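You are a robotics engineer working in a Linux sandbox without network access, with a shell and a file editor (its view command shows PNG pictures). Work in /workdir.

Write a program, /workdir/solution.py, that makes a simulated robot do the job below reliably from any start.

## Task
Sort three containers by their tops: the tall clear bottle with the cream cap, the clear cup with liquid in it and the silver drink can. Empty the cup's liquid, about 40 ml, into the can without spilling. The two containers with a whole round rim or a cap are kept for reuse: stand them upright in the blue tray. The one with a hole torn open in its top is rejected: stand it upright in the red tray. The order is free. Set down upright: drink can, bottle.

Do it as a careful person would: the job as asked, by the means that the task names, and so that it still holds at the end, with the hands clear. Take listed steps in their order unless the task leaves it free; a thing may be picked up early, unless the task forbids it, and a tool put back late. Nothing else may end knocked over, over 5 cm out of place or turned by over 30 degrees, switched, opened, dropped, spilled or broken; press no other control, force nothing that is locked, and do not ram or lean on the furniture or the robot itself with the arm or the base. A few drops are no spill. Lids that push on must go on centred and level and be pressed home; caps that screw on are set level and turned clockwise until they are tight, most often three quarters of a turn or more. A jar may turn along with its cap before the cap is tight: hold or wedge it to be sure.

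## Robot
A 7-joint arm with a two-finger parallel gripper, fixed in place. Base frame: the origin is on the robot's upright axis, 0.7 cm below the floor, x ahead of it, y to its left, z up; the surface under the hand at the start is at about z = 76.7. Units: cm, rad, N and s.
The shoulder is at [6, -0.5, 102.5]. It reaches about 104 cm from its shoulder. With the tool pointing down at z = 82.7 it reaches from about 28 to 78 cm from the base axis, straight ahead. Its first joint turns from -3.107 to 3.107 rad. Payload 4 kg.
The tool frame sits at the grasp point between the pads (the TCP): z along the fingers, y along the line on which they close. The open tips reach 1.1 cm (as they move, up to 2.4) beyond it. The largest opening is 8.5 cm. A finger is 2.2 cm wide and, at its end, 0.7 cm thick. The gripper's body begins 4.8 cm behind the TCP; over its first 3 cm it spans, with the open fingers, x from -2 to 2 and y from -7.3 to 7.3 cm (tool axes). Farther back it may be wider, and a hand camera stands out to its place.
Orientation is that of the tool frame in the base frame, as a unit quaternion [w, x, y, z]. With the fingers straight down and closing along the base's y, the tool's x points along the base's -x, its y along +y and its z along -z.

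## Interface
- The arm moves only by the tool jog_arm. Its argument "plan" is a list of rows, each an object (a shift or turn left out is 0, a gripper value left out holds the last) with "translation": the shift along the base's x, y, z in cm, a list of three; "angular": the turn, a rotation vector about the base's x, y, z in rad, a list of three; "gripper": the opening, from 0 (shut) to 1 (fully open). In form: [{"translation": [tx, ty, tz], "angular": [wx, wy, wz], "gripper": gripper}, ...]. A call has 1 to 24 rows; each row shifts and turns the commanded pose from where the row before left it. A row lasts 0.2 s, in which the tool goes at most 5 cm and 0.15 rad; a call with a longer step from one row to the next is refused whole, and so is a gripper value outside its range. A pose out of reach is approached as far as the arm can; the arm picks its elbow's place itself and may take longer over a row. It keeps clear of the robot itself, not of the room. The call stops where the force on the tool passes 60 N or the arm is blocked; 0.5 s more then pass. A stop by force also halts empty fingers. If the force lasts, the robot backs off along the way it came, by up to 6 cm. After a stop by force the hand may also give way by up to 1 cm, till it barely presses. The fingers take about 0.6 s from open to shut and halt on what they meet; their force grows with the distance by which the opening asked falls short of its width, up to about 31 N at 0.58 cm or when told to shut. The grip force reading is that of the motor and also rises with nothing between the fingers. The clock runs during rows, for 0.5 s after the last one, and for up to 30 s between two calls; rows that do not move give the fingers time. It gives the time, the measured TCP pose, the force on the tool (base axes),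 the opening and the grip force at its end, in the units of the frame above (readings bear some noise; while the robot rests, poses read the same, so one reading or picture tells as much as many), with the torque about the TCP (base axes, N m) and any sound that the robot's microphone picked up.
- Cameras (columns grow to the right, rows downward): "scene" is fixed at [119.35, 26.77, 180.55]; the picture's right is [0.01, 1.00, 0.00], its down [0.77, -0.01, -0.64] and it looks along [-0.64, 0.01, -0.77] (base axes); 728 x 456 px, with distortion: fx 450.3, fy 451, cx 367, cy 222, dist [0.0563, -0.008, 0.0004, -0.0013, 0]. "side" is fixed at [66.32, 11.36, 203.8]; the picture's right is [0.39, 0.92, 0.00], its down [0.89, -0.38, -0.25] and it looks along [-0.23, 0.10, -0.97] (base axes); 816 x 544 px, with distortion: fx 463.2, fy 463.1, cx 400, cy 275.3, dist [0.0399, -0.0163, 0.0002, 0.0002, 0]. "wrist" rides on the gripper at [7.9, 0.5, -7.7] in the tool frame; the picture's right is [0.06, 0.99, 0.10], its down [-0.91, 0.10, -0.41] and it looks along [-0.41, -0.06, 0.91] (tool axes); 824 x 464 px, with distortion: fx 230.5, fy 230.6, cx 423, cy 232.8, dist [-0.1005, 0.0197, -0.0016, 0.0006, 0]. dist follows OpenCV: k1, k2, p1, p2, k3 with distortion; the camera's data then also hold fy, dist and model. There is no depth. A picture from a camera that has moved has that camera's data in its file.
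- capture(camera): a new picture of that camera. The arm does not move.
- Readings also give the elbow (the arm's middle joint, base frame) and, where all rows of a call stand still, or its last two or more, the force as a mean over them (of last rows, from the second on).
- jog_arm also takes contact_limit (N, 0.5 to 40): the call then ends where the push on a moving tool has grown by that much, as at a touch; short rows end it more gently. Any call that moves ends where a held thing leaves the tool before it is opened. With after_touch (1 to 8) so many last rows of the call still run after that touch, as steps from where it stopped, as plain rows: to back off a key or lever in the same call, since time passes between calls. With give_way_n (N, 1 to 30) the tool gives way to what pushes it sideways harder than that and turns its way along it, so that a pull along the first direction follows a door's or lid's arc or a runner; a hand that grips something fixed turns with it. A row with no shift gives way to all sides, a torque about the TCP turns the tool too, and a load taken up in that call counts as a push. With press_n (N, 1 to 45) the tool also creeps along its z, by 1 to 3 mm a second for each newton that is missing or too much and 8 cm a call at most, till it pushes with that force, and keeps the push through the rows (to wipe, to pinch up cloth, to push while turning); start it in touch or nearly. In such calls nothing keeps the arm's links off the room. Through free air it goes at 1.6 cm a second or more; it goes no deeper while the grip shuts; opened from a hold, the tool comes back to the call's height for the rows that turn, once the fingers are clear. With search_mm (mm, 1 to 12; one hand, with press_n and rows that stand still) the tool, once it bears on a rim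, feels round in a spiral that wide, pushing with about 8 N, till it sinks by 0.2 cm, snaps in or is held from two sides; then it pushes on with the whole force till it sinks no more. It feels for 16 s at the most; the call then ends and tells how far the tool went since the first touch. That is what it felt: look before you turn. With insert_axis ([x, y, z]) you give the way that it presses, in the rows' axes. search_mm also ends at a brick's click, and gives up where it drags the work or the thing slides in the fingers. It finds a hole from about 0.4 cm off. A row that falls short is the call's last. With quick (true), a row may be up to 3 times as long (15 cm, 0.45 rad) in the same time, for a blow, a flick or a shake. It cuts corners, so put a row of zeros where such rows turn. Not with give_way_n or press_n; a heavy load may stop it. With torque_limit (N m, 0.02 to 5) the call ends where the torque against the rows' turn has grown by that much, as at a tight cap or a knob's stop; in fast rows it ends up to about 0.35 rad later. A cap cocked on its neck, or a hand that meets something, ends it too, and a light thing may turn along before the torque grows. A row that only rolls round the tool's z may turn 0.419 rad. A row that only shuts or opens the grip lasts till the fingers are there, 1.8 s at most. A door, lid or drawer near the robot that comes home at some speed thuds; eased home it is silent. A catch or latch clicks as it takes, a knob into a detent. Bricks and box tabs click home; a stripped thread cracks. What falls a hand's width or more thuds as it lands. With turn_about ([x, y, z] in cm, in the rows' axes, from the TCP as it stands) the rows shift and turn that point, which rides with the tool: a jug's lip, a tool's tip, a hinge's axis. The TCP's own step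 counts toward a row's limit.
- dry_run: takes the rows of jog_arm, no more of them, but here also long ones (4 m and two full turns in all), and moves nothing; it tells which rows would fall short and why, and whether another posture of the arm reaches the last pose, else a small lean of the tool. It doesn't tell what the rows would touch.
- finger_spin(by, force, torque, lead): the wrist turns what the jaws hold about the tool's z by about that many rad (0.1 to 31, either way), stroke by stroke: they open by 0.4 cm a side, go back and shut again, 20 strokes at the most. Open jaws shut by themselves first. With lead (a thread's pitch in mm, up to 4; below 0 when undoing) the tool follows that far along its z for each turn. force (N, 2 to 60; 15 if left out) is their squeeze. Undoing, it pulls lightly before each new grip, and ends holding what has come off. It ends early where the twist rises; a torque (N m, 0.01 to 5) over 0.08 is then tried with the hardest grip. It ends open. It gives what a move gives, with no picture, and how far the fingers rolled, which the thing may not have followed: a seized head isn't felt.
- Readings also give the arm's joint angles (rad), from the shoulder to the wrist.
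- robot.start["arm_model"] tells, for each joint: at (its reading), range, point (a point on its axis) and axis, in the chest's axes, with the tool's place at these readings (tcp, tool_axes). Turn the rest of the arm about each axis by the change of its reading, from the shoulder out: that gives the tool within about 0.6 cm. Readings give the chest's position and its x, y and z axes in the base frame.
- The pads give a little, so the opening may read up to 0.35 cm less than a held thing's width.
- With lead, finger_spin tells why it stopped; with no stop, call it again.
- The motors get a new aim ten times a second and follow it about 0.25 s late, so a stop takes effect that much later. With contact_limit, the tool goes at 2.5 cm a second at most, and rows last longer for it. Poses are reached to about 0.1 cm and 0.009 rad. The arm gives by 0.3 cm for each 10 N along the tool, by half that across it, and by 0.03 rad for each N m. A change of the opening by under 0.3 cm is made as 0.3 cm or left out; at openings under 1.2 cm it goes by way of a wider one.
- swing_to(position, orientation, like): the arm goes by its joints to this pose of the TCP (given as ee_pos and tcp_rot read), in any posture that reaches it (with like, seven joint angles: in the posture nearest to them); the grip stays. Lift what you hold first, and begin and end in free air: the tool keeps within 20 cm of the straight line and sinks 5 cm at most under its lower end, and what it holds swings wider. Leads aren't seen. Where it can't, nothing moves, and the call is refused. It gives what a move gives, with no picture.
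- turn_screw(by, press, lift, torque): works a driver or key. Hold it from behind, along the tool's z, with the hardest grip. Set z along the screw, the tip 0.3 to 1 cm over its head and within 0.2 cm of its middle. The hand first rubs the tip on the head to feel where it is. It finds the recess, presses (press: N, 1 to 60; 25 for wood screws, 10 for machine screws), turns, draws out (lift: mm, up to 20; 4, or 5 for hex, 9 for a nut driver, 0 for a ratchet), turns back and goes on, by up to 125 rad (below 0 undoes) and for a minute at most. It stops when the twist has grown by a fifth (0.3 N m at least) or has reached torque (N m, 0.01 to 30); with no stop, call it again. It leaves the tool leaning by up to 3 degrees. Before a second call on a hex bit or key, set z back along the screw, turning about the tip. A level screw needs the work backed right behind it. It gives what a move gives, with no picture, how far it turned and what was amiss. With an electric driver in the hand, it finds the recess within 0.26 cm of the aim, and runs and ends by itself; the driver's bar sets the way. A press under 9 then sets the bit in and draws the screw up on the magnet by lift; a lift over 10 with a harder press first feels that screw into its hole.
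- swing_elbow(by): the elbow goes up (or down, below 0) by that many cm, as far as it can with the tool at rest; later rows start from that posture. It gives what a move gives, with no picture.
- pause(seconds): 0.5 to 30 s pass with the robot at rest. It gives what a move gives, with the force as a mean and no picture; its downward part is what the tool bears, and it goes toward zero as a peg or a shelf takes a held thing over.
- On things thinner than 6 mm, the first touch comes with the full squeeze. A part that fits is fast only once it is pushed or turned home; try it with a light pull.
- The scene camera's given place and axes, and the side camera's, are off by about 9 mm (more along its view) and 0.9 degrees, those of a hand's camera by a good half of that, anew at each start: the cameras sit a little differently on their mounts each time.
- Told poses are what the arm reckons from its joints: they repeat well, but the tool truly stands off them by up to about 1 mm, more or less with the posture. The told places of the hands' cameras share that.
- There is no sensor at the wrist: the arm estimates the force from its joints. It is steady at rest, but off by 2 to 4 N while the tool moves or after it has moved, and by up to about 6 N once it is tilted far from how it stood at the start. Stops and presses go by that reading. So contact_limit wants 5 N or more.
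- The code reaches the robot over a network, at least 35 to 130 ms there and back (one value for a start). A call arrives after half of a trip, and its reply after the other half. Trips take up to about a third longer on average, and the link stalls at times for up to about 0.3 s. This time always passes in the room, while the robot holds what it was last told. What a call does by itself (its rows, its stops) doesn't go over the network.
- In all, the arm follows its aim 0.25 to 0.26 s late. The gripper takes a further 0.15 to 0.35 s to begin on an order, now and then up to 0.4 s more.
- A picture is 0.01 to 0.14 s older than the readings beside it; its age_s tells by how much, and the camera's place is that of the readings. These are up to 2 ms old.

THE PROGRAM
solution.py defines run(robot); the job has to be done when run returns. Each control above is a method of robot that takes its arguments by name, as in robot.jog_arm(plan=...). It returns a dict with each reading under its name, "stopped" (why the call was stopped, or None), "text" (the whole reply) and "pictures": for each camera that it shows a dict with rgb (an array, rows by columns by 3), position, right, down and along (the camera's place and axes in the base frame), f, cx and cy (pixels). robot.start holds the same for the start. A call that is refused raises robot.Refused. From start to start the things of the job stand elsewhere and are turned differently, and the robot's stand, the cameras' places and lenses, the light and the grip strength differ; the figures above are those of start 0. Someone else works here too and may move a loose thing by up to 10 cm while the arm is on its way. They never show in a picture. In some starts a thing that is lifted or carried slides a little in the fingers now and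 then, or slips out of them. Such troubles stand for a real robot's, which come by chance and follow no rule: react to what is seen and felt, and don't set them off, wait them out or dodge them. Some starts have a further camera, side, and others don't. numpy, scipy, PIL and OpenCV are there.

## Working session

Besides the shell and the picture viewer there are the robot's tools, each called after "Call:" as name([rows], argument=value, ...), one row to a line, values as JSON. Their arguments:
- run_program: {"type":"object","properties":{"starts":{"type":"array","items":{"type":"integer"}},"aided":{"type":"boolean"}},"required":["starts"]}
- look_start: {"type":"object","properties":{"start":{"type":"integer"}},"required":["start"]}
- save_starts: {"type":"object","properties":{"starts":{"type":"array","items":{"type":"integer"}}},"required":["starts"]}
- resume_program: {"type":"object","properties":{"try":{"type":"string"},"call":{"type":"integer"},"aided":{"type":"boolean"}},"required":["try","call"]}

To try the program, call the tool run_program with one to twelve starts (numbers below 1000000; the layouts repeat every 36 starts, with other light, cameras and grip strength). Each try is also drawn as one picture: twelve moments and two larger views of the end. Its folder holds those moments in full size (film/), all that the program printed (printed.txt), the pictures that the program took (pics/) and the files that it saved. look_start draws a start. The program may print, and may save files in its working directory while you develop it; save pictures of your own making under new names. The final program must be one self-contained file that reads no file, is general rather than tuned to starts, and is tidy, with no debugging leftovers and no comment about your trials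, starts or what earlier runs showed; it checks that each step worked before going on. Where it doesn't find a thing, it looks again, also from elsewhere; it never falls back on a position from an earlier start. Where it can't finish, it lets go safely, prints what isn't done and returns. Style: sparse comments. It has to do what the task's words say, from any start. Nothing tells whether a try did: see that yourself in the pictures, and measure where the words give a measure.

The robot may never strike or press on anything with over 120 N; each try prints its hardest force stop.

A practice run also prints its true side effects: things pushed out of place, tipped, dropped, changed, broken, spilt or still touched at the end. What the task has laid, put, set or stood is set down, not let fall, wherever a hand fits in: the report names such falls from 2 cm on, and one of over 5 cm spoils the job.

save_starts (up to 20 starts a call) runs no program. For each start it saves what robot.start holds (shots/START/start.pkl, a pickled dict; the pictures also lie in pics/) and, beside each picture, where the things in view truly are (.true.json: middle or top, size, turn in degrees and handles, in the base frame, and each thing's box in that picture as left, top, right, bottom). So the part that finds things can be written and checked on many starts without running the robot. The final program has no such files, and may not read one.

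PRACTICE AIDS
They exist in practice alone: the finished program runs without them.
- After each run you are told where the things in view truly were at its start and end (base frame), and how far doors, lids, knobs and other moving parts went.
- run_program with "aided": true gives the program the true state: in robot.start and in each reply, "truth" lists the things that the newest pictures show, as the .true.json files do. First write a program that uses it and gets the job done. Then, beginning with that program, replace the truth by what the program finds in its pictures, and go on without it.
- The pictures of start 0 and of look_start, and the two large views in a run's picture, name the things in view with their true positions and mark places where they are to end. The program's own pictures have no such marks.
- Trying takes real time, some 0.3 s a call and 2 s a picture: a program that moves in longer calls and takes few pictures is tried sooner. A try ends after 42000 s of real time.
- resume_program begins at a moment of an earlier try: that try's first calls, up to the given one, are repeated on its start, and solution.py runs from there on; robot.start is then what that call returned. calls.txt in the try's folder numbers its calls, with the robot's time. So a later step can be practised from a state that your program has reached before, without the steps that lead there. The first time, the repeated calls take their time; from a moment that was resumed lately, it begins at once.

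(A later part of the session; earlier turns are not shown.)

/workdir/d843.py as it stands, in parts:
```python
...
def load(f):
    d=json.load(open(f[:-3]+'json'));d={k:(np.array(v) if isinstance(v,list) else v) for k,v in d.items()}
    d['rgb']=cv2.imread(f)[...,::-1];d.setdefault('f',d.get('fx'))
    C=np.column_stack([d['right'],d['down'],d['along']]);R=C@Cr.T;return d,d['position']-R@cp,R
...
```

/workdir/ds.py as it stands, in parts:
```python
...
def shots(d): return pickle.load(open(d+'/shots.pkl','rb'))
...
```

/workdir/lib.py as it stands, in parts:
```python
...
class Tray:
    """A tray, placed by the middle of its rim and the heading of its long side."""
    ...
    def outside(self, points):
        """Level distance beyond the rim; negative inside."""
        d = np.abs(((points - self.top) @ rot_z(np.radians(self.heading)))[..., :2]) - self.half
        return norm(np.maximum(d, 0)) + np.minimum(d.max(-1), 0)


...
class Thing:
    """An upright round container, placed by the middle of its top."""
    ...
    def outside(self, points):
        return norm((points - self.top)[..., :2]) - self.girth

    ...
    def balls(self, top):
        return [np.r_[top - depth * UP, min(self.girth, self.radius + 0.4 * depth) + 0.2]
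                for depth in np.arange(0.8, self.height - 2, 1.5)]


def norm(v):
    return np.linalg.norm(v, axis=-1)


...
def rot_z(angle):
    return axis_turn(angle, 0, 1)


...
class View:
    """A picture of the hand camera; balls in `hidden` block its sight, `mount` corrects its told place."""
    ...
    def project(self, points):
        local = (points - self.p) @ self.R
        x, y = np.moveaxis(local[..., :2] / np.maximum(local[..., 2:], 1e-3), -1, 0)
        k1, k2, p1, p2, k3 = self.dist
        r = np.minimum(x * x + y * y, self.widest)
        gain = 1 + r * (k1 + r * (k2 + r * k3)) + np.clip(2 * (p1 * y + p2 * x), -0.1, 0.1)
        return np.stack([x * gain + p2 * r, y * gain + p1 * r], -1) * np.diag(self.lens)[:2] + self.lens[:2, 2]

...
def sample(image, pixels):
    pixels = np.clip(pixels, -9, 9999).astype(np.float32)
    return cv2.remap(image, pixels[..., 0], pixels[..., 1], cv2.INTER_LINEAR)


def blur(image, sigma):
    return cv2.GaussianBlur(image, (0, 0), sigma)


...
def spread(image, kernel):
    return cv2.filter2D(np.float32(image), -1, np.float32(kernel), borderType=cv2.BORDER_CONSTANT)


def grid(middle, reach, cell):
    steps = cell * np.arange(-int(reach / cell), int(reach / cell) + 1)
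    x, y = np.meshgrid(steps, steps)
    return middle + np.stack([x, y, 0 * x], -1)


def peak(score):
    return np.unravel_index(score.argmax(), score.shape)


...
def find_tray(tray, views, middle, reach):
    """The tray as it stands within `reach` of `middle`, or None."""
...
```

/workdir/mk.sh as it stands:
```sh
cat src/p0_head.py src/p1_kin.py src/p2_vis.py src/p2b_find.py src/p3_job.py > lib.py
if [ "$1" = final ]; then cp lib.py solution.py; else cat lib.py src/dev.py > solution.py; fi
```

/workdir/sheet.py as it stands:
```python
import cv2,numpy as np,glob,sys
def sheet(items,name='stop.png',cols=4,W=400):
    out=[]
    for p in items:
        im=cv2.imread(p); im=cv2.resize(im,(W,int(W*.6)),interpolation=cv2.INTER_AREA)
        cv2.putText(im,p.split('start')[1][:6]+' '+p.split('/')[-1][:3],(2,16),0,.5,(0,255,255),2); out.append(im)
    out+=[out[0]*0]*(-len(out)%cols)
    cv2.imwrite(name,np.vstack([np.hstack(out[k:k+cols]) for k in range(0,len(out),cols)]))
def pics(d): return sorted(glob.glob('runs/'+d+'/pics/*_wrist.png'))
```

View /workdir/stop.png

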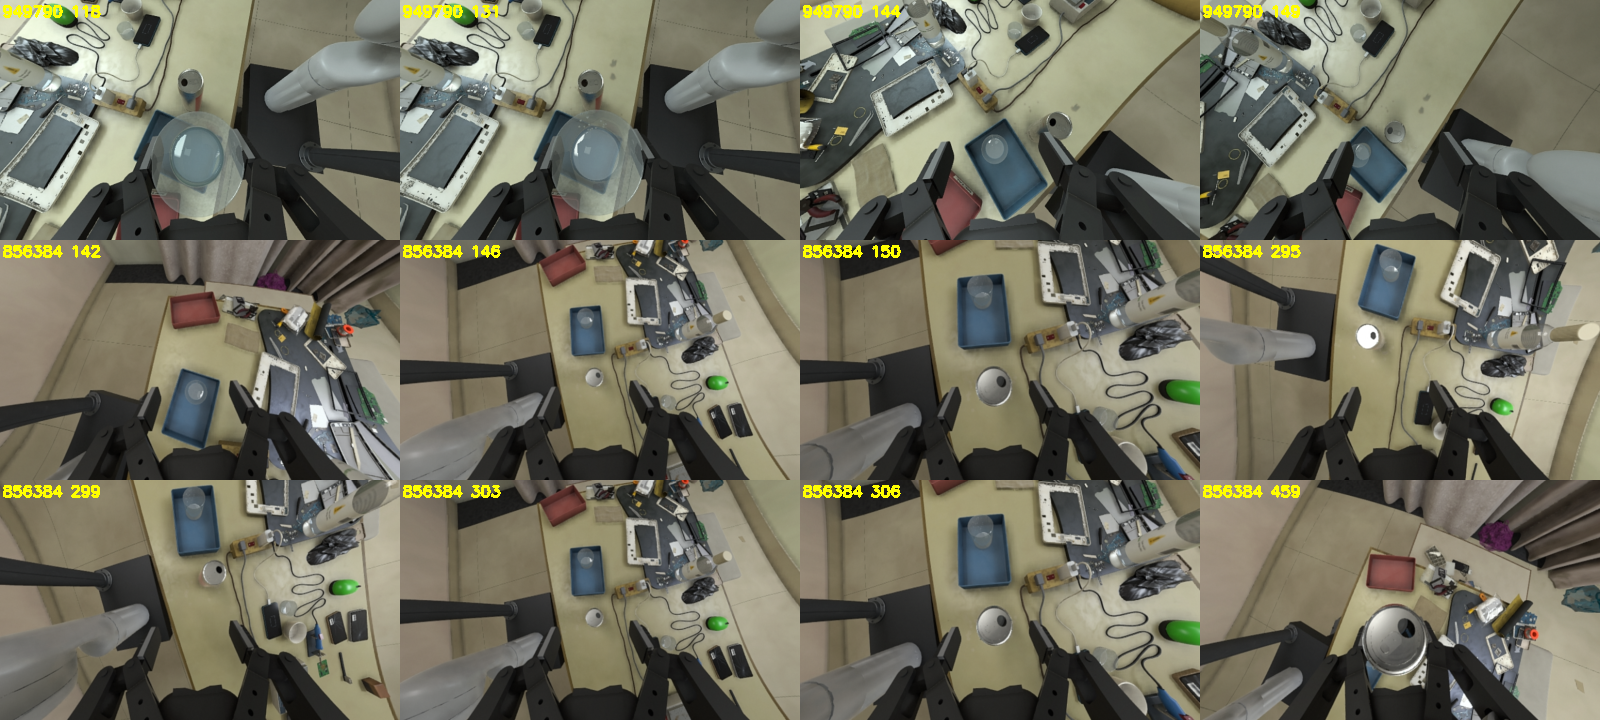

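Call:
run_program(starts=[526589,640350,787844,469750,420287,684097,429867,544204,195655])

```text
start 526589: the program ran to its end; ended at 602 s after 334 calls; force stops 0; side effects: none; picture: runs/091_start526589/film.png
truly, at the start (base frame, cm): alcohol dipping cup middle [41.6, -6.7, 78.9], turned -164.0 degrees; empty drink can middle [28.5, 4.5, 83.2], turned 119.0 degrees; blue sorting tray middle [49.4, 19.0, 77.9], turned -108.0 degrees; red sorting tray middle [37.3, 44.4, 77.9], turned 121.0 degrees; alcohol bottle middle [86.5, 1.1, 85.5], turned -163.0 degrees; grey heating plate plug middle [55.3, 4.7, 79.1], turned -7.0 degrees; grey USB plug middle [63.0, 3.7, 83.2], turned -7.0 degrees
truly, at the end (base frame, cm): alcohol dipping cup middle [53.9, 17.6, 79.3], turned -117.0 degrees; empty drink can middle [37.4, 44.3, 83.6], turned -162.0 degrees; blue sorting tray middle [49.4, 19.0, 77.9], turned -108.0 degrees; red sorting tray middle [37.3, 44.4, 77.9], turned 121.0 degrees; alcohol bottle middle [45.0, 20.2, 84.7], turned -156.0 degrees; bottle cap middle [45.0, 20.2, 92.9], turned -156.0 degrees; grey USB plug middle [63.0, 3.7, 83.2], turned -7.0 degrees; grey heating plate plug middle [55.3, 4.7, 79.1], turned -7.0 degrees; white tablet frame middle [75.1, 23.5, 77.5], turned -108.0 degrees; white phone charger middle [63.0, 3.7, 80.2], turned -7.0 degrees; power strip switch middle [59.3, 4.1, 78.8], turned to -11.0 degrees (shut -11.0, open 11.0); beige rag middle [65.9, 44.1, 76.0], its own corners [[60.1, 51.3, 76.0], [57.5, 41.8, 76.0], [71.6, 37.2, 76.0], [74.2, 46.7, 76.0]], 100% lying open; yellow power strip middle [60.8, 4.0, 77.3], turned -7.0 degrees; black iron plug middle [66.6, 3.3, 79.1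], turned -7.0 degrees; tweezer leaf middle [79.6, 38.6, 77.8], turned to -0.0 degrees (shut 0.0, open 4.0); curved tweezers middle [79.8, 38.6, 77.4], turned -73.0 degrees
truly, parts that move: heating plate switch turns from -11 (shut) to 11 (open) degrees: -11 at the start, -11 to -11 on the way, -11 at the end; power strip switch turns from -11 (shut) to 11 (open) degrees: -11 at the start, -11 to -11 on the way, -11 at the end; pliers handle turns from 0 (shut) to 32 (open) degrees: 0 at the start, 0 to 0 on the way, 0 at the end; tweezer leaf turns from 0 (shut) to 4 (open) degrees: -0 at the start, -0 to -0 on the way, -0 at the end; soldering iron switch turns from -11 (shut) to 11 (open) degrees: -11 at the start, -11 to -11 on the way, -11 at the end

start 640350: the program ran to its end; ended at 609 s after 327 calls; force stops 0; side effects: none; picture: runs/091_start640350/film.png
truly, at the start (base frame, cm): alcohol dipping cup middle [33.0, -8.3, 78.5], turned 37.0 degrees; empty drink can middle [27.5, 9.7, 82.7], turned 157.0 degrees; blue sorting tray middle [40.1, 28.7, 77.4], turned -115.0 degrees; red sorting tray middle [33.0, 56.0, 77.4], turned 125.0 degrees; alcohol bottle middle [86.2, 12.7, 85.0], turned -160.0 degrees
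truly, at the end (base frame, cm): alcohol dipping cup middle [44.5, 26.8, 78.9], turned 110.0 degrees; empty drink can middle [33.1, 55.9, 83.1], turned -127.0 degrees; blue sorting tray middle [40.1, 28.8, 77.4], turned -115.0 degrees; red sorting tray middle [33.0, 56.0, 77.4], turned 125.0 degrees; alcohol bottle middle [35.8, 30.7, 84.2], turned -104.0 degrees; bottle cap middle [35.8, 30.7, 92.5], turned -104.0 degrees; grey heating plate plug middle [54.9, 14.6, 78.6], turned -4.0 degrees; grey USB plug middle [62.6, 14.1, 82.7], turned -4.0 degrees; power strip switch middle [58.9, 14.3, 78.3], turned to -11.0 degrees (shut -11.0, open 11.0); white phone charger middle [62.6, 14.1, 79.7], turned -4.0 degrees; yellow power strip middle [60.4, 14.2, 76.8], turned -4.0 degrees; white charging lead middle [60.3, 5.2, 79.5]; black iron plug middle [66.2, 13.8, 78.6], turned -4.0 degrees; grey heating plate cord middle [53.5, -11.8, 76.2]; white tablet frame middle [72.4, 33.6, 76.9], turned -67.0 degrees; white charging plug middle [61.3, -7.8, 75.8], turned 83.0 degrees
truly, parts that move: heating plate switch turns from -11 (shut) to 11 (open) degrees: -11 at the start, -11 to -11 on the way, -11 at the end; power strip switch turns from -11 (shut) to 11 (open) degrees: -11 at the start, -11 to -11 on the way, -11 at the end; pliers handle turns from 0 (shut) to 32 (open) degrees: -0 at the start, -0 to -0 on the way, -0 at the end; tweezer leaf turns from 0 (shut) to 4 (open) degrees: -0 at the start, -0 to -0 on the way, -0 at the end; soldering iron switch turns from -11 (shut) to 11 (open) degrees: -11 at the start, -11 to -11 on the way, -11 at the end

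start 787844: the program ran to its end; ended at 575 s after 326 calls; force stops 0; side effects: none; picture: runs/091_start787844/film.png
truly, at the start (base frame, cm): alcohol dipping cup middle [33.8, -11.8, 79.4], turned 99.0 degrees; empty drink can middle [31.2, 1.5, 83.7], turned 120.0 degrees; blue sorting tray middle [34.2, 20.3, 78.4], turned -39.0 degrees; red sorting tray middle [35.2, 58.9, 78.4], turned -133.0 degrees; alcohol bottle middle [86.9, 15.2, 86.0], turned -154.0 degrees; grey heating plate plug middle [55.5, 13.8, 79.5], turned 2.0 degrees; grey USB plug middle [63.3, 14.1, 83.7], turned 2.0 degrees; power strip switch middle [59.6, 13.9, 79.3], turned to -11.0 degrees (shut -11.0, open 11.0); white phone charger middle [63.3, 14.1, 80.6], turned 2.0 degrees; yellow power strip middle [61.1, 14.0, 77.8], turned 2.0 degrees; black iron plug middle [66.9, 14.2, 79.5], turned 2.0 degrees; white charging lead middle [62.5, 5.3, 80.5]
truly, at the end (base frame, cm): alcohol dipping cup middle [37.0, 23.8, 79.8], turned 118.0 degrees; empty drink can middle [35.2, 58.9, 84.1], turned 152.0 degrees; blue sorting tray middle [34.2, 20.3, 78.4], turned -39.0 degrees; red sorting tray middle [35.2, 58.9, 78.4], turned -133.0 degrees; alcohol bottle middle [31.4, 16.5, 85.2], turned -91.0 degrees; bottle cap middle [31.4, 16.5, 93.4], turned -91.0 degrees; grey heating plate plug middle [55.5, 13.8, 79.5], turned 2.0 degrees; power strip switch middle [59.6, 13.9, 79.3], turned to -11.0 degrees (shut -11.0, open 11.0); grey USB plug middle [63.3, 14.1, 83.7], turned 2.0 degrees; white phone charger middle [63.3, 14.1, 80.6], turned 2.0 degrees; yellow power strip middle [61.1, 14.0, 77.8], turned 2.0 degrees; white charging lead middle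 [62.5, 5.3, 80.5]; black iron plug middle [66.9, 14.2, 79.5], turned 2.0 degrees
truly, parts that move: power strip switch turns from -11 (shut) to 11 (open) degrees: -11 at the start, -11 to -11 on the way, -11 at the end; heating plate switch turns from -11 (shut) to 11 (open) degrees: -11 at the start, -11 to -11 on the way, -11 at the end; pliers handle turns from 0 (shut) to 32 (open) degrees: -0 at the start, -0 to -0 on the way, -0 at the end; tweezer leaf turns from 0 (shut) to 4 (open) degrees: -0 at the start, -0 to -0 on the way, -0 at the end; soldering iron switch turns from -11 (shut) to 11 (open) degrees: -11 at the start, -11 to -11 on the way, -11 at the end; parts scale tare button slides from 0 (shut) to 2 (open) mm: -0 at the start, -0 to -0 on the way, -0 at the end

start 469750: the program ran to its end; ended at 585 s after 332 calls; force stops 0; side effects: none; picture: runs/091_start469750/film.png
truly, at the start (base frame, cm): alcohol dipping cup middle [31.4, -5.2, 79.3], turned 116.0 degrees; empty drink can middle [43.5, 2.1, 83.5], turned -165.0 degrees; blue sorting tray middle [29.6, 18.4, 78.2], turned -12.0 degrees; red sorting tray middle [32.9, 67.2, 78.2], turned 16.0 degrees; alcohol bottle middle [84.3, 25.7, 85.8], turned -150.0 degrees; grey heating plate plug middle [53.1, 22.3, 79.4], turned 6.0 degrees
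truly, at the end (base frame, cm): alcohol dipping cup middle [30.4, 22.8, 79.7], turned 141.0 degrees; empty drink can middle [32.7, 67.6, 83.9], turned -119.0 degrees; blue sorting tray middle [29.6, 18.4, 78.2], turned -12.0 degrees; red sorting tray middle [32.9, 67.2, 78.2], turned 16.0 degrees; alcohol bottle middle [28.6, 13.7, 85.0], turned -87.0 degrees; bottle cap middle [28.6, 13.7, 93.3], turned -87.0 degrees; grey heating plate plug middle [53.1, 22.3, 79.4], turned 6.0 degrees; power strip switch middle [57.2, 22.7, 79.1], turned to -11.0 degrees (shut -11.0, open 11.0); grey USB plug middle [60.8, 23.1, 83.5], turned 6.0 degrees; white charging lead middle [60.6, 14.2, 80.4]; white phone charger middle [60.8, 23.1, 80.5], turned 6.0 degrees; yellow power strip middle [58.6, 22.8, 77.6], turned 6.0 degrees; grey heating plate cord middle [56.1, -3.9, 77.0]
truly, parts that move: heating plate switch turns from -11 (shut) to 11 (open) degrees: -11 at the start, -11 to -11 on the way, -11 at the end; power strip switch turns from -11 (shut) to 11 (open) degrees: -11 at the start, -11 to -11 on the way, -11 at the end; tweezer leaf turns from 0 (shut) to 4 (open) degrees: -0 at the start, -0 to -0 on the way, -0 at the end; pliers handle turns from 0 (shut) to 32 (open) degrees: 0.1 at the start, 0.1 to 0.1 on the way, 0.1 at the end; soldering iron switch turns from -11 (shut) to 11 (open) degrees: -11 at the start, -11 to -11 on the way, -11 at the end

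start 420287: the program ran to its end; ended at 656 s after 370 calls; force stops 0; side effects: none; picture: runs/091_start420287/film.png
truly, at the start (base frame, cm): alcohol dipping cup middle [47.5, 0.6, 78.7], turned -94.0 degrees; empty drink can middle [39.2, 8.6, 83.0], turned -102.0 degrees; blue sorting tray middle [37.1, 32.6, 77.7], turned -146.0 degrees; red sorting tray middle [38.3, 61.1, 77.7], turned -179.0 degrees; alcohol bottle middle [90.5, 16.4, 85.3], turned -158.0 degrees
truly, at the end (base frame, cm): alcohol dipping cup middle [34.5, 36.5, 79.1], turned -54.0 degrees; empty drink can middle [38.0, 61.2, 83.4], turned -84.0 degrees; blue sorting tray middle [37.1, 32.6, 77.7], turned -146.0 degrees; red sorting tray middle [38.3, 61.1, 77.7], turned -179.0 degrees; alcohol bottle middle [39.7, 28.7, 84.5], turned -109.0 degrees; bottle cap middle [39.7, 28.7, 92.7], turned -109.0 degrees; grey heating plate plug middle [59.0, 17.4, 78.8], turned -2.0 degrees; power strip switch middle [63.1, 17.2, 78.6], turned to -11.0 degrees (shut -11.0, open 11.0)
truly, parts that move: heating plate switch turns from -11 (shut) to 11 (open) degrees: -11 at the start, -11 to -11 on the way, -11 at the end; power strip switch turns from -11 (shut) to 11 (open) degrees: -11 at the start, -11 to -11 on the way, -11 at the end; tweezer leaf turns from 0 (shut) to 4 (open) degrees: -0 at the start, -0 to -0 on the way, -0 at the end; soldering iron switch turns from -11 (shut) to 11 (open) degrees: -11 at the start, -11 to -11 on the way, -11 at the end; pliers handle turns from 0 (shut) to 32 (open) degrees: 0 at the start, 0 to 0 on the way, 0 at the end

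start 684097: the program ran to its end; ended at 583 s after 324 calls; force stops 0; side effects: none; picture: runs/091_start684097/film.png
truly, at the start (base frame, cm): alcohol dipping cup middle [20.5, -32.4, 79.9], turned 67.0 degrees; empty drink can middle [33.2, -24.8, 84.2], turned 174.0 degrees; blue sorting tray middle [47.6, -10.0, 78.9], turned 49.0 degrees; red sorting tray middle [69.3, 16.6, 78.9], turned -160.0 degrees; alcohol bottle middle [73.6, -52.7, 86.5], turned 156.0 degrees
truly, at the end (base frame, cm): alcohol dipping cup middle [44.1, -7.1, 80.3], turned 177.0 degrees; empty drink can middle [69.4, 16.5, 84.6], turned -116.0 degrees; blue sorting tray middle [47.6, -10.0, 78.9], turned 49.0 degrees; red sorting tray middle [69.3, 16.6, 78.9], turned -160.0 degrees; alcohol bottle middle [51.1, -12.9, 85.7], turned 158.0 degrees; bottle cap middle [51.1, -12.9, 93.9], turned 158.0 degrees; grey heating plate plug middle [52.5, -29.4, 80.1], turned -48.0 degrees; power strip switch middle [55.2, -32.4, 79.8], turned to -11.0 degrees (shut -11.0, open 11.0); grey USB plug middle [57.7, -35.2, 84.2], turned -48.0 degrees; white phone charger middle [57.7, -35.2, 81.2], turned -48.0 degrees; yellow power strip middle [56.2, -33.5, 78.3], turned -48.0 degrees; black iron plug middle [60.1, -37.9, 80.1], turned -48.0 degrees; beige rag middle [86.6, -6.7, 77.0], its own corners [[86.9, 2.5, 77.0], [78.7, -2.9, 77.0], [86.3, -15.7, 77.0], [94.5, -10.3, 77.1]], 100% lying open
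truly, parts that move: heating plate switch turns from -11 (shut) to 11 (open) degrees: -11 at the start, -11 to -11 on the way, -11 at the end; power strip switch turns from -11 (shut) to 11 (open) degrees: -11 at the start, -11 to -11 on the way, -11 at the end; pliers handle turns from 0 (shut) to 32 (open) degrees: 0 at the start, 0 to 0 on the way, 0 at the end; tweezer leaf turns from 0 (shut) to 4 (open) degrees: -0 at the start, -0 to -0 on the way, -0 at the end; soldering iron switch turns from -11 (shut) to 11 (open) degrees: -11 at the start, -11 to -11 on the way, -11 at the end

start 429867: the program ran to its end; ended at 611 s after 334 calls; force stops 0; side effects: none; picture: runs/091_start429867/film.png
truly, at the start (base frame, cm): alcohol dipping cup middle [34.9, -9.6, 79.9], turned 88.0 degrees; empty drink can middle [44.8, -5.8, 84.2], turned 22.0 degrees; blue sorting tray middle [49.8, 32.3, 78.9], turned 64.0 degrees; red sorting tray middle [41.3, 64.3, 78.9], turned 86.0 degrees; alcohol bottle middle [89.5, 9.0, 86.5], turned -162.0 degrees; grey heating plate plug middle [58.2, 11.9, 80.1], turned -6.0 degrees; grey USB plug middle [66.0, 11.1, 84.2], turned -6.0 degrees; white charging lead middle [64.0, 2.3, 81.1]; power strip switch middle [62.3, 11.5, 79.8], turned to -11.0 degrees (shut -11.0, open 11.0)
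truly, at the end (base frame, cm): alcohol dipping cup middle [53.5, 30.3, 80.3], turned 118.0 degrees; empty drink can middle [41.2, 64.2, 84.6], turned 76.0 degrees; blue sorting tray middle [49.8, 32.3, 78.9], turned 64.0 degrees; red sorting tray middle [41.3, 64.3, 78.9], turned 86.0 degrees; alcohol bottle middle [45.7, 33.7, 85.7], turned -118.0 degrees; bottle cap middle [45.7, 33.7, 93.9], turned -118.0 degrees; grey heating plate plug middle [58.2, 11.9, 80.1], turned -6.0 degrees; grey USB plug middle [66.0, 11.1, 84.2], turned -6.0 degrees; power strip switch middle [62.3, 11.5, 79.8], turned to -11.0 degrees (shut -11.0, open 11.0); white phone charger middle [66.0, 11.1, 81.2], turned -6.0 degrees; yellow power strip middle [63.8, 11.3, 78.3], turned -6.0 degrees; black iron plug middle [69.6, 10.7, 80.1], turned -6.0 degrees; white charging lead middle [64.0, 2.3, 81.1]; white tablet frame middle [76.9, 29.4, 78.4], turned -116.0 degrees; beige rag middle [68.0, 51.6, 77.0], its own corners [[62.0, 58.6, 77.0], [59.6, 49.1, 77.0], [73.8, 44.8, 77.0], [76.2, 54.3, 77.0]], 100% lying open; small blue contact board middle [79.4, 16.8, 78.4], turned -116.0 degrees
truly, parts that move: power strip switch turns from -11 (shut) to 11 (open) degrees: -11 at the start, -11 to -11 on the way, -11 at the end; heating plate switch turns from -11 (shut) to 11 (open) degrees: -11 at the start, -11 to -11 on the way, -11 at the end; pliers handle turns from 0 (shut) to 32 (open) degrees: 0 at the start, 0 to 0 on the way, 0 at the end; tweezer leaf turns from 0 (shut) to 4 (open) degrees: -0 at the start, -0 to -0 on the way, -0 at the end; soldering iron switch turns from -11 (shut) to 11 (open) degrees: -11 at the start, -11 to -11 on the way, -11 at the end; parts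 scale tare button slides from 0 (shut) to 2 (open) mm: -0 at the start, -0 to -0 on the way, -0 at the end

start 544204: the program ran to its end; ended at 585 s after 325 calls; force stops 0; side effects: none; picture: runs/091_start544204/film.png
truly, at the start (base frame, cm): alcohol dipping cup middle [44.0, 2.9, 79.1], turned 28.0 degrees; empty drink can middle [44.3, 15.9, 83.4], turned -119.0 degrees; blue sorting tray middle [38.0, 44.3, 78.1], turned -138.0 degrees; red sorting tray middle [33.7, 72.3, 78.1], turned -57.0 degrees; alcohol bottle middle [88.1, 28.4, 85.7], turned -151.0 degrees; grey heating plate plug middle [56.9, 25.2, 79.3], turned 5.0 degrees
truly, at the end (base frame, cm): alcohol dipping cup middle [41.1, 41.0, 79.5], turned 54.0 degrees; empty drink can middle [33.6, 72.6, 83.8], turned -95.0 degrees; blue sorting tray middle [38.0, 44.3, 78.1], turned -138.0 degrees; red sorting tray middle [33.7, 72.3, 78.1], turned -57.0 degrees; alcohol bottle middle [35.0, 47.7, 84.9], turned -111.0 degrees; bottle cap middle [35.0, 47.7, 93.1], turned -111.0 degrees; grey heating plate plug middle [56.9, 25.2, 79.3], turned 5.0 degrees; power strip switch middle [60.9, 25.6, 79.0], turned to -11.0 degrees (shut -11.0, open 11.0); grey USB plug middle [64.6, 25.9, 83.4], turned 5.0 degrees; white phone charger middle [64.6, 25.9, 80.4], turned 5.0 degrees; yellow power strip middle [62.4, 25.7, 77.5], turned 5.0 degrees; white charging lead middle [64.4, 17.1, 80.2]; black iron plug middle [68.2, 26.3, 79.3], turned 5.0 degrees
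truly, parts that move: heating plate switch turns from -11 (shut) to 11 (open) degrees: -11 at the start, -11 to -11 on the way, -11 at the end; power strip switch turns from -11 (shut) to 11 (open) degrees: -11 at the start, -11 to -11 on the way, -11 at the end; soldering iron switch turns from -11 (shut) to 11 (open) degrees: -11 at the start, -11 to -11 on the way, -11 at the end; pliers handle turns from 0 (shut) to 32 (open) degrees: -0 at the start, -0 to -0 on the way, -0 at the end; tweezer leaf turns from 0 (shut) to 4 (open) degrees: -0 at the start, -0 to -0 on the way, -0 at the end

start 195655: the program ran to its end; ended at 952 s after 494 calls; force stops 0; side effects: none; picture: runs/091_start195655/film.png
truly, at the start (base frame, cm): alcohol dipping cup middle [46.1, -3.0, 79.5], turned -95.0 degrees; empty drink can middle [40.4, 6.9, 83.8], turned -3.0 degrees; blue sorting tray middle [35.6, 33.0, 78.5], turned -142.0 degrees; red sorting tray middle [34.1, 60.3, 78.5], turned 71.0 degrees; alcohol bottle middle [86.2, 19.4, 86.1], turned -155.0 degrees
truly, at the end (base frame, cm): alcohol dipping cup middle [46.2, -2.9, 79.5], turned -99.0 degrees; empty drink can middle [33.8, 60.5, 84.2], turned 41.0 degrees; blue sorting tray middle [35.6, 33.0, 78.5], turned -142.0 degrees; red sorting tray middle [34.1, 60.3, 78.5], turned 71.0 degrees; alcohol bottle middle [32.7, 36.6, 85.3], turned -94.0 degrees; bottle cap middle [32.7, 36.6, 93.5], turned -94.0 degrees; beige rag middle [59.5, 59.0, 76.5], its own corners [[52.7, 65.2, 76.6], [51.5, 55.5, 76.6], [66.2, 53.0, 76.5], [67.4, 62.8, 76.6]], 100% lying open; black glass surround middle [57.9, 71.6, 77.8], turned -121.0 degrees; grey phone back middle [57.5, 73.7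, 77.5], turned -76.0 degrees
truly, parts that move: heating plate switch turns from -11 (shut) to 11 (open) degrees: -11 at the start, -11 to -11 on the way, -11 at the end; power strip switch turns from -11 (shut) to 11 (open) degrees: -11 at the start, -11 to -11 on the way, -11 at the end; pliers handle turns from 0 (shut) to 32 (open) degrees: 0 at the start, 0 to 0 on the way, 0 at the end; tweezer leaf turns from 0 (shut) to 4 (open) degrees: -0 at the start, -0 to -0 on the way, -0 at the end; soldering iron switch turns from -11 (shut) to 11 (open) degrees: -11 at the start, -11 to -11 on the way, -11 at the end; parts scale tare button slides from 0 (shut) to 2 (open) mm: -0 at the start, -0 to -0 on the way, -0 at the end
Trouble: the cup could not be stood in the blue tray.
Trouble: the cup is no longer where it stood.
Trouble: the cup was not found standing on the bench.
Trouble: the cup was not found standing on the bench.
Trouble: the cup was not found standing on the bench.
Trouble: the cup was not found standing on the bench.
Trouble: the cup was not found standing on the bench.
Trouble: the cup was not found standing on the bench.
Not done: the cup does not stand in the blue tray.
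```

```bash
cd /workdir && python3 - <<'E'
from sheet import *
a=pics('091_start195655')
print(' '.join(p[-13:-10] for p in a))
sheet(a[23:39])
E
sed -n 92,175p runs/091_start195655/calls.txt | awk '{printf "%s:%s:%s ",$1,$2,substr($4,1,3)}'
```

```text
000 002 007 012 018 022 026 030 034 041 046 051 056 061 066 071 077 081 087 090 095 098 103 106 117 120 129 134 138 142 147 151 167 174 177 182 185 189 194 197 201 204 207 213 217 221 226 230 234 239 244 247 251 256 259 262 265 269 274 278 283 287 291 295 300 306 309 316 319 471 479 483 487 496 504 508 512 516 519 531 534 538 541
92:228.4:dry 93:229.5:pau 94:229.6:cap 95:234.4:jog 96:235.5:pau 97:235.6:cap 98:236.6:dry 99:238.4:jog 100:242.4:jog 101:244.9:pau 102:248.7:jog 103:251.1:jog 104:252.2:pau 105:252.3:cap 106:256.0:swi 107:256.1:dry 108:257.2:pau 109:257.3:cap 110:260.8:swi 111:260.9:dry 112:262.0:pau 113:262.1:cap 114:265.6:swi 115:265.6:dry 116:266.7:pau 117:266.8:cap 118:270.3:swi 119:270.4:dry 120:271.5:pau 121:271.6:cap 122:275.1:swi 123:275.2:dry 124:276.3:pau 125:276.4:cap 126:277.6:jog 127:280.4:swi 128:280.5:dry 129:288.0:jog 130:292.1:jog 131:293.6:jog 132:295.0:jog 133:299.0:jog 134:300.2:jog 135:301.6:jog 136:303.7:swi 137:303.8:dry 138:304.8:pau 139:304.9:cap 140:306.0:jog 141:307.1:jog 142:308.5:jog 143:310.0:swi 144:310.1:dry 145:311.2:pau 146:311.3:cap 147:314.2:jog 148:315.3:pau 149:315.4:cap 150:317.7:jog 151:319.1:jog 152:320.1:pau 153:320.2:cap 154:323.8:swi 155:324.9:pau 156:325.0:cap 157:327.6:swi 158:330.4:swi 159:331.5:pau 160:331.6:cap 161:337.4:swi 162:342.9:swi 163:344.0:pau 164:344.1:cap 165:352.7:swi 166:353.8:pau 167:353.9:cap 168:359.6:swi 169:360.7:pau 170:360.7:cap 171:365.4:swi 172:366.5:pau 173:366.6:cap 174:370.4:swi 175:371.5:pau 
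```

View /workdir/stop.png

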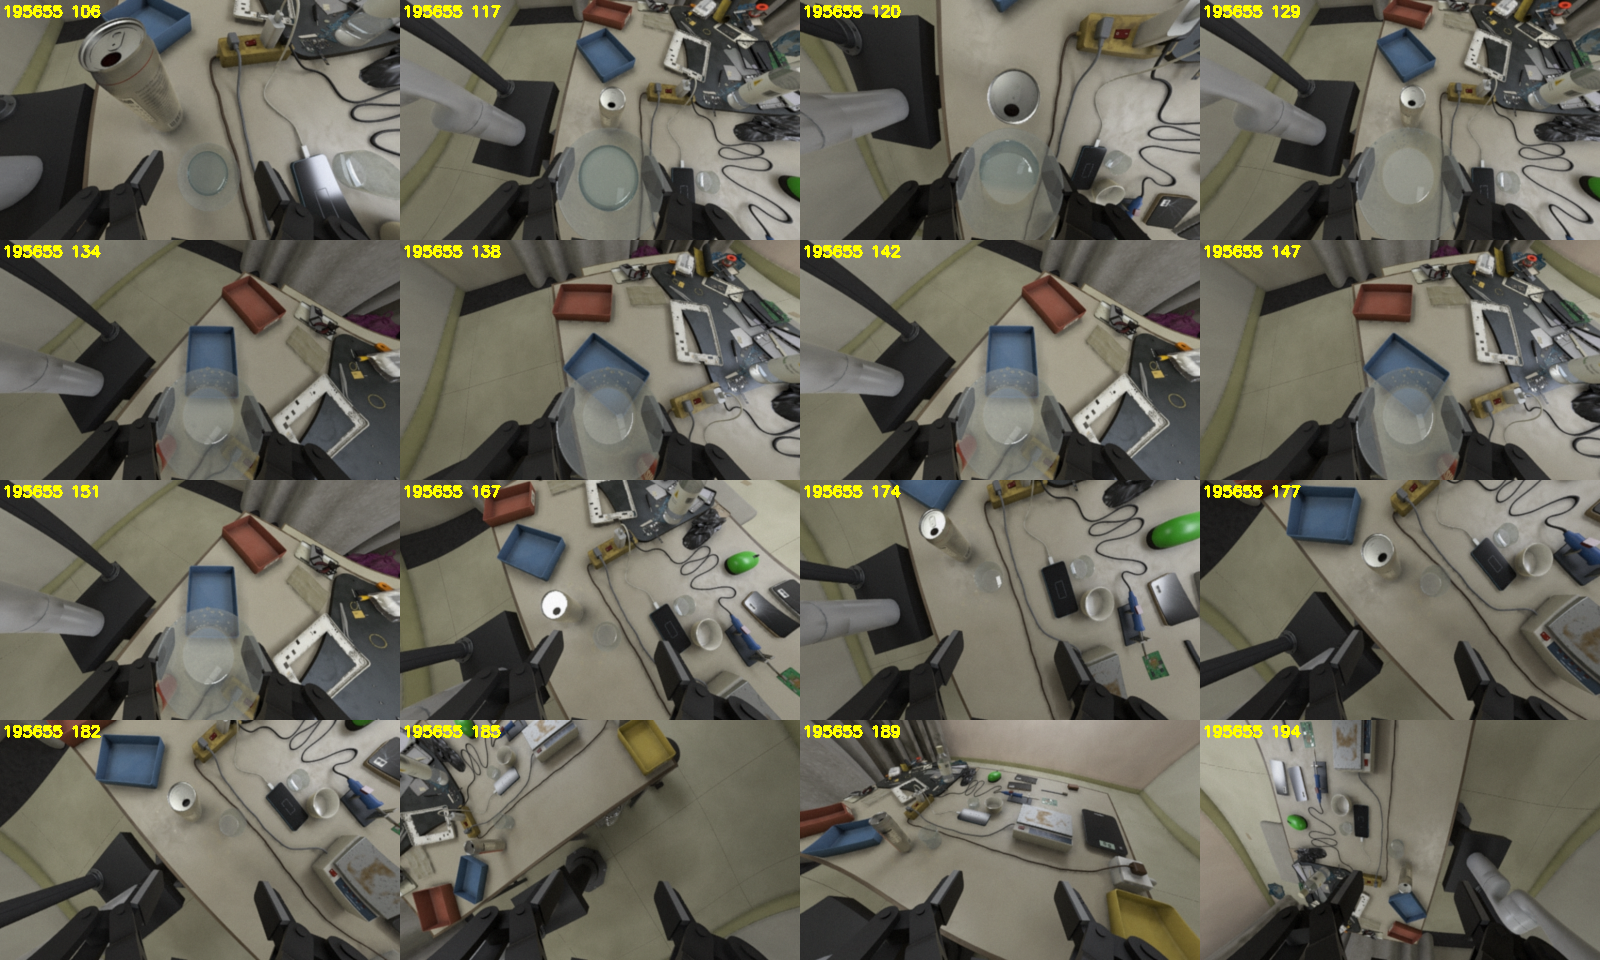

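```bash
cd /workdir && sh mk.sh
```

```text
(no output)
```

Call:
run_program(starts=[195655], aided=true)

```text
start 195655: the program ran to its end; ended at 1178 s after 666 calls; force stops 0; side effects: none; picture: runs/092_start195655/film.png
truly, at the start (base frame, cm): alcohol dipping cup middle [46.1, -3.0, 79.5], turned -95.0 degrees; empty drink can middle [40.4, 6.9, 83.8], turned -3.0 degrees; blue sorting tray middle [35.6, 33.0, 78.5], turned -142.0 degrees; red sorting tray middle [34.1, 60.3, 78.5], turned 71.0 degrees; alcohol bottle middle [86.2, 19.4, 86.1], turned -155.0 degrees
truly, at the end (base frame, cm): alcohol dipping cup middle [46.2, -2.9, 79.5], turned -103.0 degrees; empty drink can middle [33.8, 60.5, 84.2], turned 43.0 degrees; blue sorting tray middle [35.6, 33.0, 78.5], turned -142.0 degrees; red sorting tray middle [34.1, 60.3, 78.5], turned 71.0 degrees; alcohol bottle middle [32.7, 36.5, 85.3], turned -91.0 degrees; bottle cap middle [32.7, 36.5, 93.5], turned -91.0 degrees; beige rag middle [59.5, 59.0, 76.5], its own corners [[52.7, 65.2, 76.6], [51.5, 55.5, 76.6], [66.2, 53.0, 76.5], [67.4, 62.8, 76.6]], 100% lying open; black glass surround middle [57.9, 71.6, 77.8], turned -121.0 degrees; grey phone back middle [57.5, 73.7, 77.5], turned -76.0 degrees
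truly, parts that move: heating plate switch turns from -11 (shut) to 11 (open) degrees: -11 at the start, -11 to -11 on the way, -11 at the end; power strip switch turns from -11 (shut) to 11 (open) degrees: -11 at the start, -11 to -11 on the way, -11 at the end; pliers handle turns from 0 (shut) to 32 (open) degrees: 0 at the start, 0 to 0 on the way, 0 at the end; tweezer leaf turns from 0 (shut) to 4 (open) degrees: -0 at the start, -0 to -0 on the way, -0 at the end; soldering iron switch turns from -11 (shut) to 11 (open) degrees: -11 at the start, -11 to -11 on the way, -11 at the end; parts scale tare button slides from 0 (shut) to 2 (open) mm: -0 at the start, -0 to -0 on the way, -0 at the end
Trouble: the cup could not be stood in the blue tray.
Trouble: the cup is no longer where it stood.
Trouble: the cup was not found standing on the bench.
Trouble: the cup was not found standing on the bench.
Trouble: the bottle slipped out of the fingers.
Trouble: the cup was not found standing on the bench.
Trouble: the cup was not found standing on the bench.
Trouble: the cup was not found standing on the bench.
Trouble: the cup was not found standing on the bench.
Not done: the cup does not stand in the blue tray.
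```

```bash
cd /workdir && grep "find_tray\|SURVEY\|best_place\|sightings\|inspect \[" runs/092_start195655/log.txt | cut -c1-230 | head -44; cat trayev.py
```

```text
   # find_tray ['blue trayNone h0'] -> blue tray[35.49, 33.17, 80.43] h128
   # find_tray ['red trayNone h0'] -> red tray[33.81, 60.46, 80.56] h161
   # sightings ['bottleNone'] -> [[86.17, 19.61, 95.69], [71.3, -7.26, 95.64]]
   # sightings ['bottleNone'] -> [[86.14, 19.54, 95.78]]
   # inspect ['bottle[86.18, 19.55, 95.69]'] -> []
   # sightings ['canNone'] -> [[40.35, 7.0, 91.15], [5.69, 25.64, 93.05]]
   # sightings ['canNone'] -> [[40.35, 7.0, 91.1]]
   # inspect ['can[40.38, 7.03, 91.15]'] -> []
   # sightings ['cupNone'] -> [[46.13, -2.97, 82.62]]
   # sightings ['cupNone'] -> [[46.11, -2.95, 82.84]]
   # inspect ['cup[46.12, -2.94, 82.62]'] -> []
   # find_tray ['blue tray[35.49, 33.17, 80.43] h128'] -> blue tray[35.52, 33.14, 80.43] h129
   # find_tray ['red tray[33.81, 60.46, 80.56] h161'] -> red tray[33.81, 60.47, 80.53] h161
   # SURVEY ['cup[46.11, -2.94, 82.61]', 'can[40.35, 7.05, 91.1]', 'bottle[86.18, 19.59, 95.69]'] ['blue tray[35.52, 33.14, 80.43] h129', 'red tray[33.81, 60.47, 80.53] h161'] 76.48 [0.03, 0.09, 0.46] [-0.11, 0.15, -0.68]
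   # best_place [] -> [0.51, [46.23, -3.06, 82.61]]
   # best_place [] -> [0.6, [46.22, -3.03, 82.61]]
   # best_place [] -> [0.59, [40.59, 6.81, 91.1]]
   # best_place [] -> [0.73, [40.29, 7.23, 91.1]]
   # best_place [] -> [0.43, [-0.11, -0.29, 2.23]]
   # find_tray ['blue tray[35.52, 33.14, 80.43] h129'] -> blue tray[35.69, 37.84, 80.43] h38
   # find_tray ['blue tray[35.69, 37.84, 80.43] h38'] -> blue tray[35.55, 33.13, 80.43] h129
   # find_tray ['blue tray[35.55, 33.13, 80.43] h129'] -> blue tray[35.66, 37.85, 80.43] h39
   # find_tray ['blue tray[35.66, 37.85, 80.43] h39'] -> blue tray[35.53, 33.14, 80.43] h129
   # find_tray ['blue tray[35.53, 33.14, 80.43] h129'] -> blue tray[35.68, 37.84, 80.43] h39
   # best_place [] -> [0.46, [46.33, -2.91, 82.61]]
   # sightings ['cupNone'] -> []
   # inspect ['cupNone'] -> []
   # find_tray ['blue tray[35.68, 37.84, 80.43] h39'] -> blue tray[35.5, 33.13, 80.4] h129
   # find_tray ['red tray[33.81, 60.47, 80.53] h161'] -> red tray[33.84, 60.46, 80.55] h161
   # sightings ['cupNone'] -> [[46.34, -2.84, 82.53]]
   # sightings ['cupNone'] -> []
   # inspect ['cupNone'] -> []
   # find_tray ['blue tray[35.5, 33.13, 80.4] h129'] -> blue tray[35.52, 33.13, 80.43] h129
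   # find_tray ['red tray[33.84, 60.46, 80.55] h161'] -> red tray[33.84, 60.45, 80.54] h161
   # SURVEY ['cupNone', 'can[40.36, 7.17, 91.1]', 'bottle[86.18, 19.59, 95.69]'] ['blue tray[35.52, 33.13, 80.43] h129', 'red tray[33.84, 60.45, 80.54] h161'] 76.48 [0.05, 0.12, 0.47] [-0.06, 0.15, -0.7]
   # find_tray ['blue tray[35.52, 33.13, 80.43] h129'] -> blue tray[35.57, 33.12, 80.47] h129
   # find_tray ['red tray[33.84, 60.45, 80.54] h161'] -> red tray[33.79, 60.32, 80.64] h162
   # sightings ['cupNone'] -> [[46.24, -2.78, 82.61]]
   # sightings ['cupNone'] -> []
   # inspect ['cupNone'] -> []
   # find_tray ['blue tray[35.57, 33.12, 80.47] h129'] -> blue tray[35.58, 33.13, 80.49] h129
   # find_tray ['red tray[33.79, 60.32, 80.64] h162'] -> red tray[33.76, 60.33, 80.64] h162
   # SURVEY ['cupNone', 'can[40.36, 7.17, 91.1]', 'bottle[86.18, 19.59, 95.69]'] ['blue tray[35.58, 33.13, 80.49] h129', 'red tray[33.76, 60.33, 80.64] h162'] 76.56 [0.06, 0.11, 0.47] [-0.07, 0.14, -0.69]
   # best_place [] -> [0.65, [40.24, 6.93, 91.1]]
import os;os.environ['OMP_NUM_THREADS']='1';os.environ['OPENBLAS_NUM_THREADS']='1'
import pickle,glob,numpy as np,cv2,multiprocessing as mp,final_v81 as old
from lib import *
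cv2.setNumThreads(1)
N={'alcohol dipping cup':0,'empty drink can':1,'alcohol bottle':2,'blue sorting tray':3,'red sorting tray':4}
class R: start=dict(ee_pos=[0,0,0],tcp_rot=[1,0,0,0])
def one(f):
    try:S=pickle.load(open(f,'rb'))
    except Exception: return []
    J=Job(R);T={};res=[];sv=[]
    for k,s in enumerate(S):
        for t in s.get('truth') or []:
            if t['name'] in N:T[N[t['name']]]=t
        tag=s['tag']
        if 'mount' not in s or 3 not in T or 4 not in T: continue
        jobs=[]
        if tag.startswith('place '): jobs=[('place',[s],int('can' in tag),tag.split()[1])]
        elif tag.startswith('inspect ') and S[k-1]['tag']==tag and any(x['tag'].startswith('stand') for x in S[:k]) and 'tray' not in tag: jobs=[('check',S[k-1:k+1],int('can' in tag),None)]
        elif tag=='approach cup' and not sv: sv=[x for x in S[1:15] if 'mount' in x];jobs=[('survey',sv,i,None) for i in(0,1)]
        for kind,ss,i,held in jobs:
            tray=J.trays[i];tt=T[3+i];tray.top=np.array(tt['centre'])+2*UP;tray.heading=tt['yaw']+90
            if kind=='check' and tray.outside(np.array(T.get(['cup','can','bottle'].index(tag.split()[1]),tt)['centre']))>0: continue
            st=[b for j,th in enumerate(J.things) if j in T and th.name!=held and kind!='survey' for b in th.balls(np.array(T[j]['centre'])+(3.05,7.3,9.3)[j]*UP)]
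            V=[View(x['pic'],x['hidden']+st,s['mount']) for x in ss]
            e=[]
            for fn in(old.find_tray,find_tray):
                r=fn(tray,V,*((np.r_[30,0,tray.top[2]],80) if kind=='survey' else (tray.top,12)))
                e.append(-1 if r is None else max(norm(r.ends-x).min() for x in tray.ends))
            res.append((kind,f[5:-10],k,tag,*np.round(e,2)))
    return res
if __name__=='__main__':
    F=[f for f in sorted(glob.glob('runs/*/shots.pkl')) if f[5:8]<'040']
    with mp.Pool(os.cpu_count()) as p: Rs=sum(p.map(one,F,1),[])
    for kind in('survey','place','check'):
        E=np.array([r[4:] for r in Rs if r[0]==kind]);print(kind,len(E),'none old/new',(E<0).sum(0),'>1cm',(E>1).sum(0))
    for r in [r for r in Rs if abs(r[4]-r[5])>.2 or r[5]>1][:8]:print(*r)
```

```bash
cd /workdir && cp final_v90.py solution.py && cat > tr92.py <<'E'
import pickle,numpy as np,cv2
from lib import *
S=pickle.load(open('runs/092_start195655/shots.pkl','rb'))
P=[s for s in S if s['tag'].startswith('place cup')]
tray=Tray("blue tray", (-1, 0.5, 0.5));tray.top=np.array([35.52,33.14,80.43]);tray.heading=129
can=Thing("can", tray, rings=((0, 2.6),), girth=2.9, height=14.6,seat=(0.4, 0, 2.9), width=5.4, pitches=(58,))
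ims=[]
for s in P[:2]:
    view=View(s['pic'],s['hidden']+can.balls(np.array([40.3,7.1,91.1])),s['mount'])
    cell=.5;reach=12;middle=tray.top;points=grid(middle,reach+16,cell)
    tint=blur(np.log(view.rgb+np.float32(6))@np.float32(tray.colour),1)
    px=view.project(points);seen=sample(view.clear,px);mean=seen*np.minimum(sample(tint,px),.6)
    away=norm(points-middle)/reach;near=(away<=1)*(1-.1*away);fits=[]
    for heading in range(0,180,6):
        beyond=replace(tray,top=np.zeros(3),heading=heading).outside(grid(0,16,cell))
        zones=beyond<-.3,(beyond>.5)&(beyond<3.5)
        areas=[np.maximum(spread(seen,z),1) for z in zones]
        inner,outer=(spread(mean,z)/a for z,a in zip(zones,areas))
        score=near*(inner-outer)/np.sqrt(1/areas[0]+1/areas[1]);at=peak(score)
        fits.append((round(float(score[at]),2),heading,np.round(points[at],1).tolist(),round(float(inner[at]),2),round(float(outer[at]),2),round(float(areas[0][at]/zones[0].sum()),2)))
    for f in sorted(fits)[::-1][:2]+[f for f in fits if f[1] in(126,132)]:print(f)
    r=find_tray(tray,[view],middle,12);print(r.top,r.heading)
    im=view.rgb[...,::-1].copy();im[view.clear==0]//=2
    for t,c in((tray,(0,255,0)),(r,(0,0,255))):
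        q=t.top+np.array([[1,1,0],[1,-1,0],[-1,-1,0],[-1,1,0]])*np.r_[t.half,0]@rot_z(np.radians(t.heading)).T
        cv2.polylines(im,[np.int32(view.project(q))],True,c,1)
    ims.append(cv2.resize(im[100:400,280:580],None,fx=2,fy=2))
cv2.imwrite('stop.png',np.hstack(ims))
E
python3 tr92.py
```

```text
(7.49, 126, [35.5, 33.1, 80.4], 0.32, -0.09, 0.61)
(7.49, 48, [34.5, 38.1, 80.4], 0.19, -0.18, 0.96)
(7.49, 126, [35.5, 33.1, 80.4], 0.32, -0.09, 0.61)
(7.47, 132, [35.5, 33.6, 80.4], 0.32, -0.09, 0.63)
[35.49472896 33.14219299 80.43006309] 128.3770244610334
(7.03, 126, [35.5, 33.1, 80.4], 0.33, -0.09, 0.45)
(6.96, 132, [35.5, 33.6, 80.4], 0.32, -0.09, 0.49)
(7.03, 126, [35.5, 33.1, 80.4], 0.33, -0.09, 0.45)
(6.96, 132, [35.5, 33.6, 80.4], 0.32, -0.09, 0.49)
[35.50108333 33.11265066 80.42998802] 128.4677536239214
```

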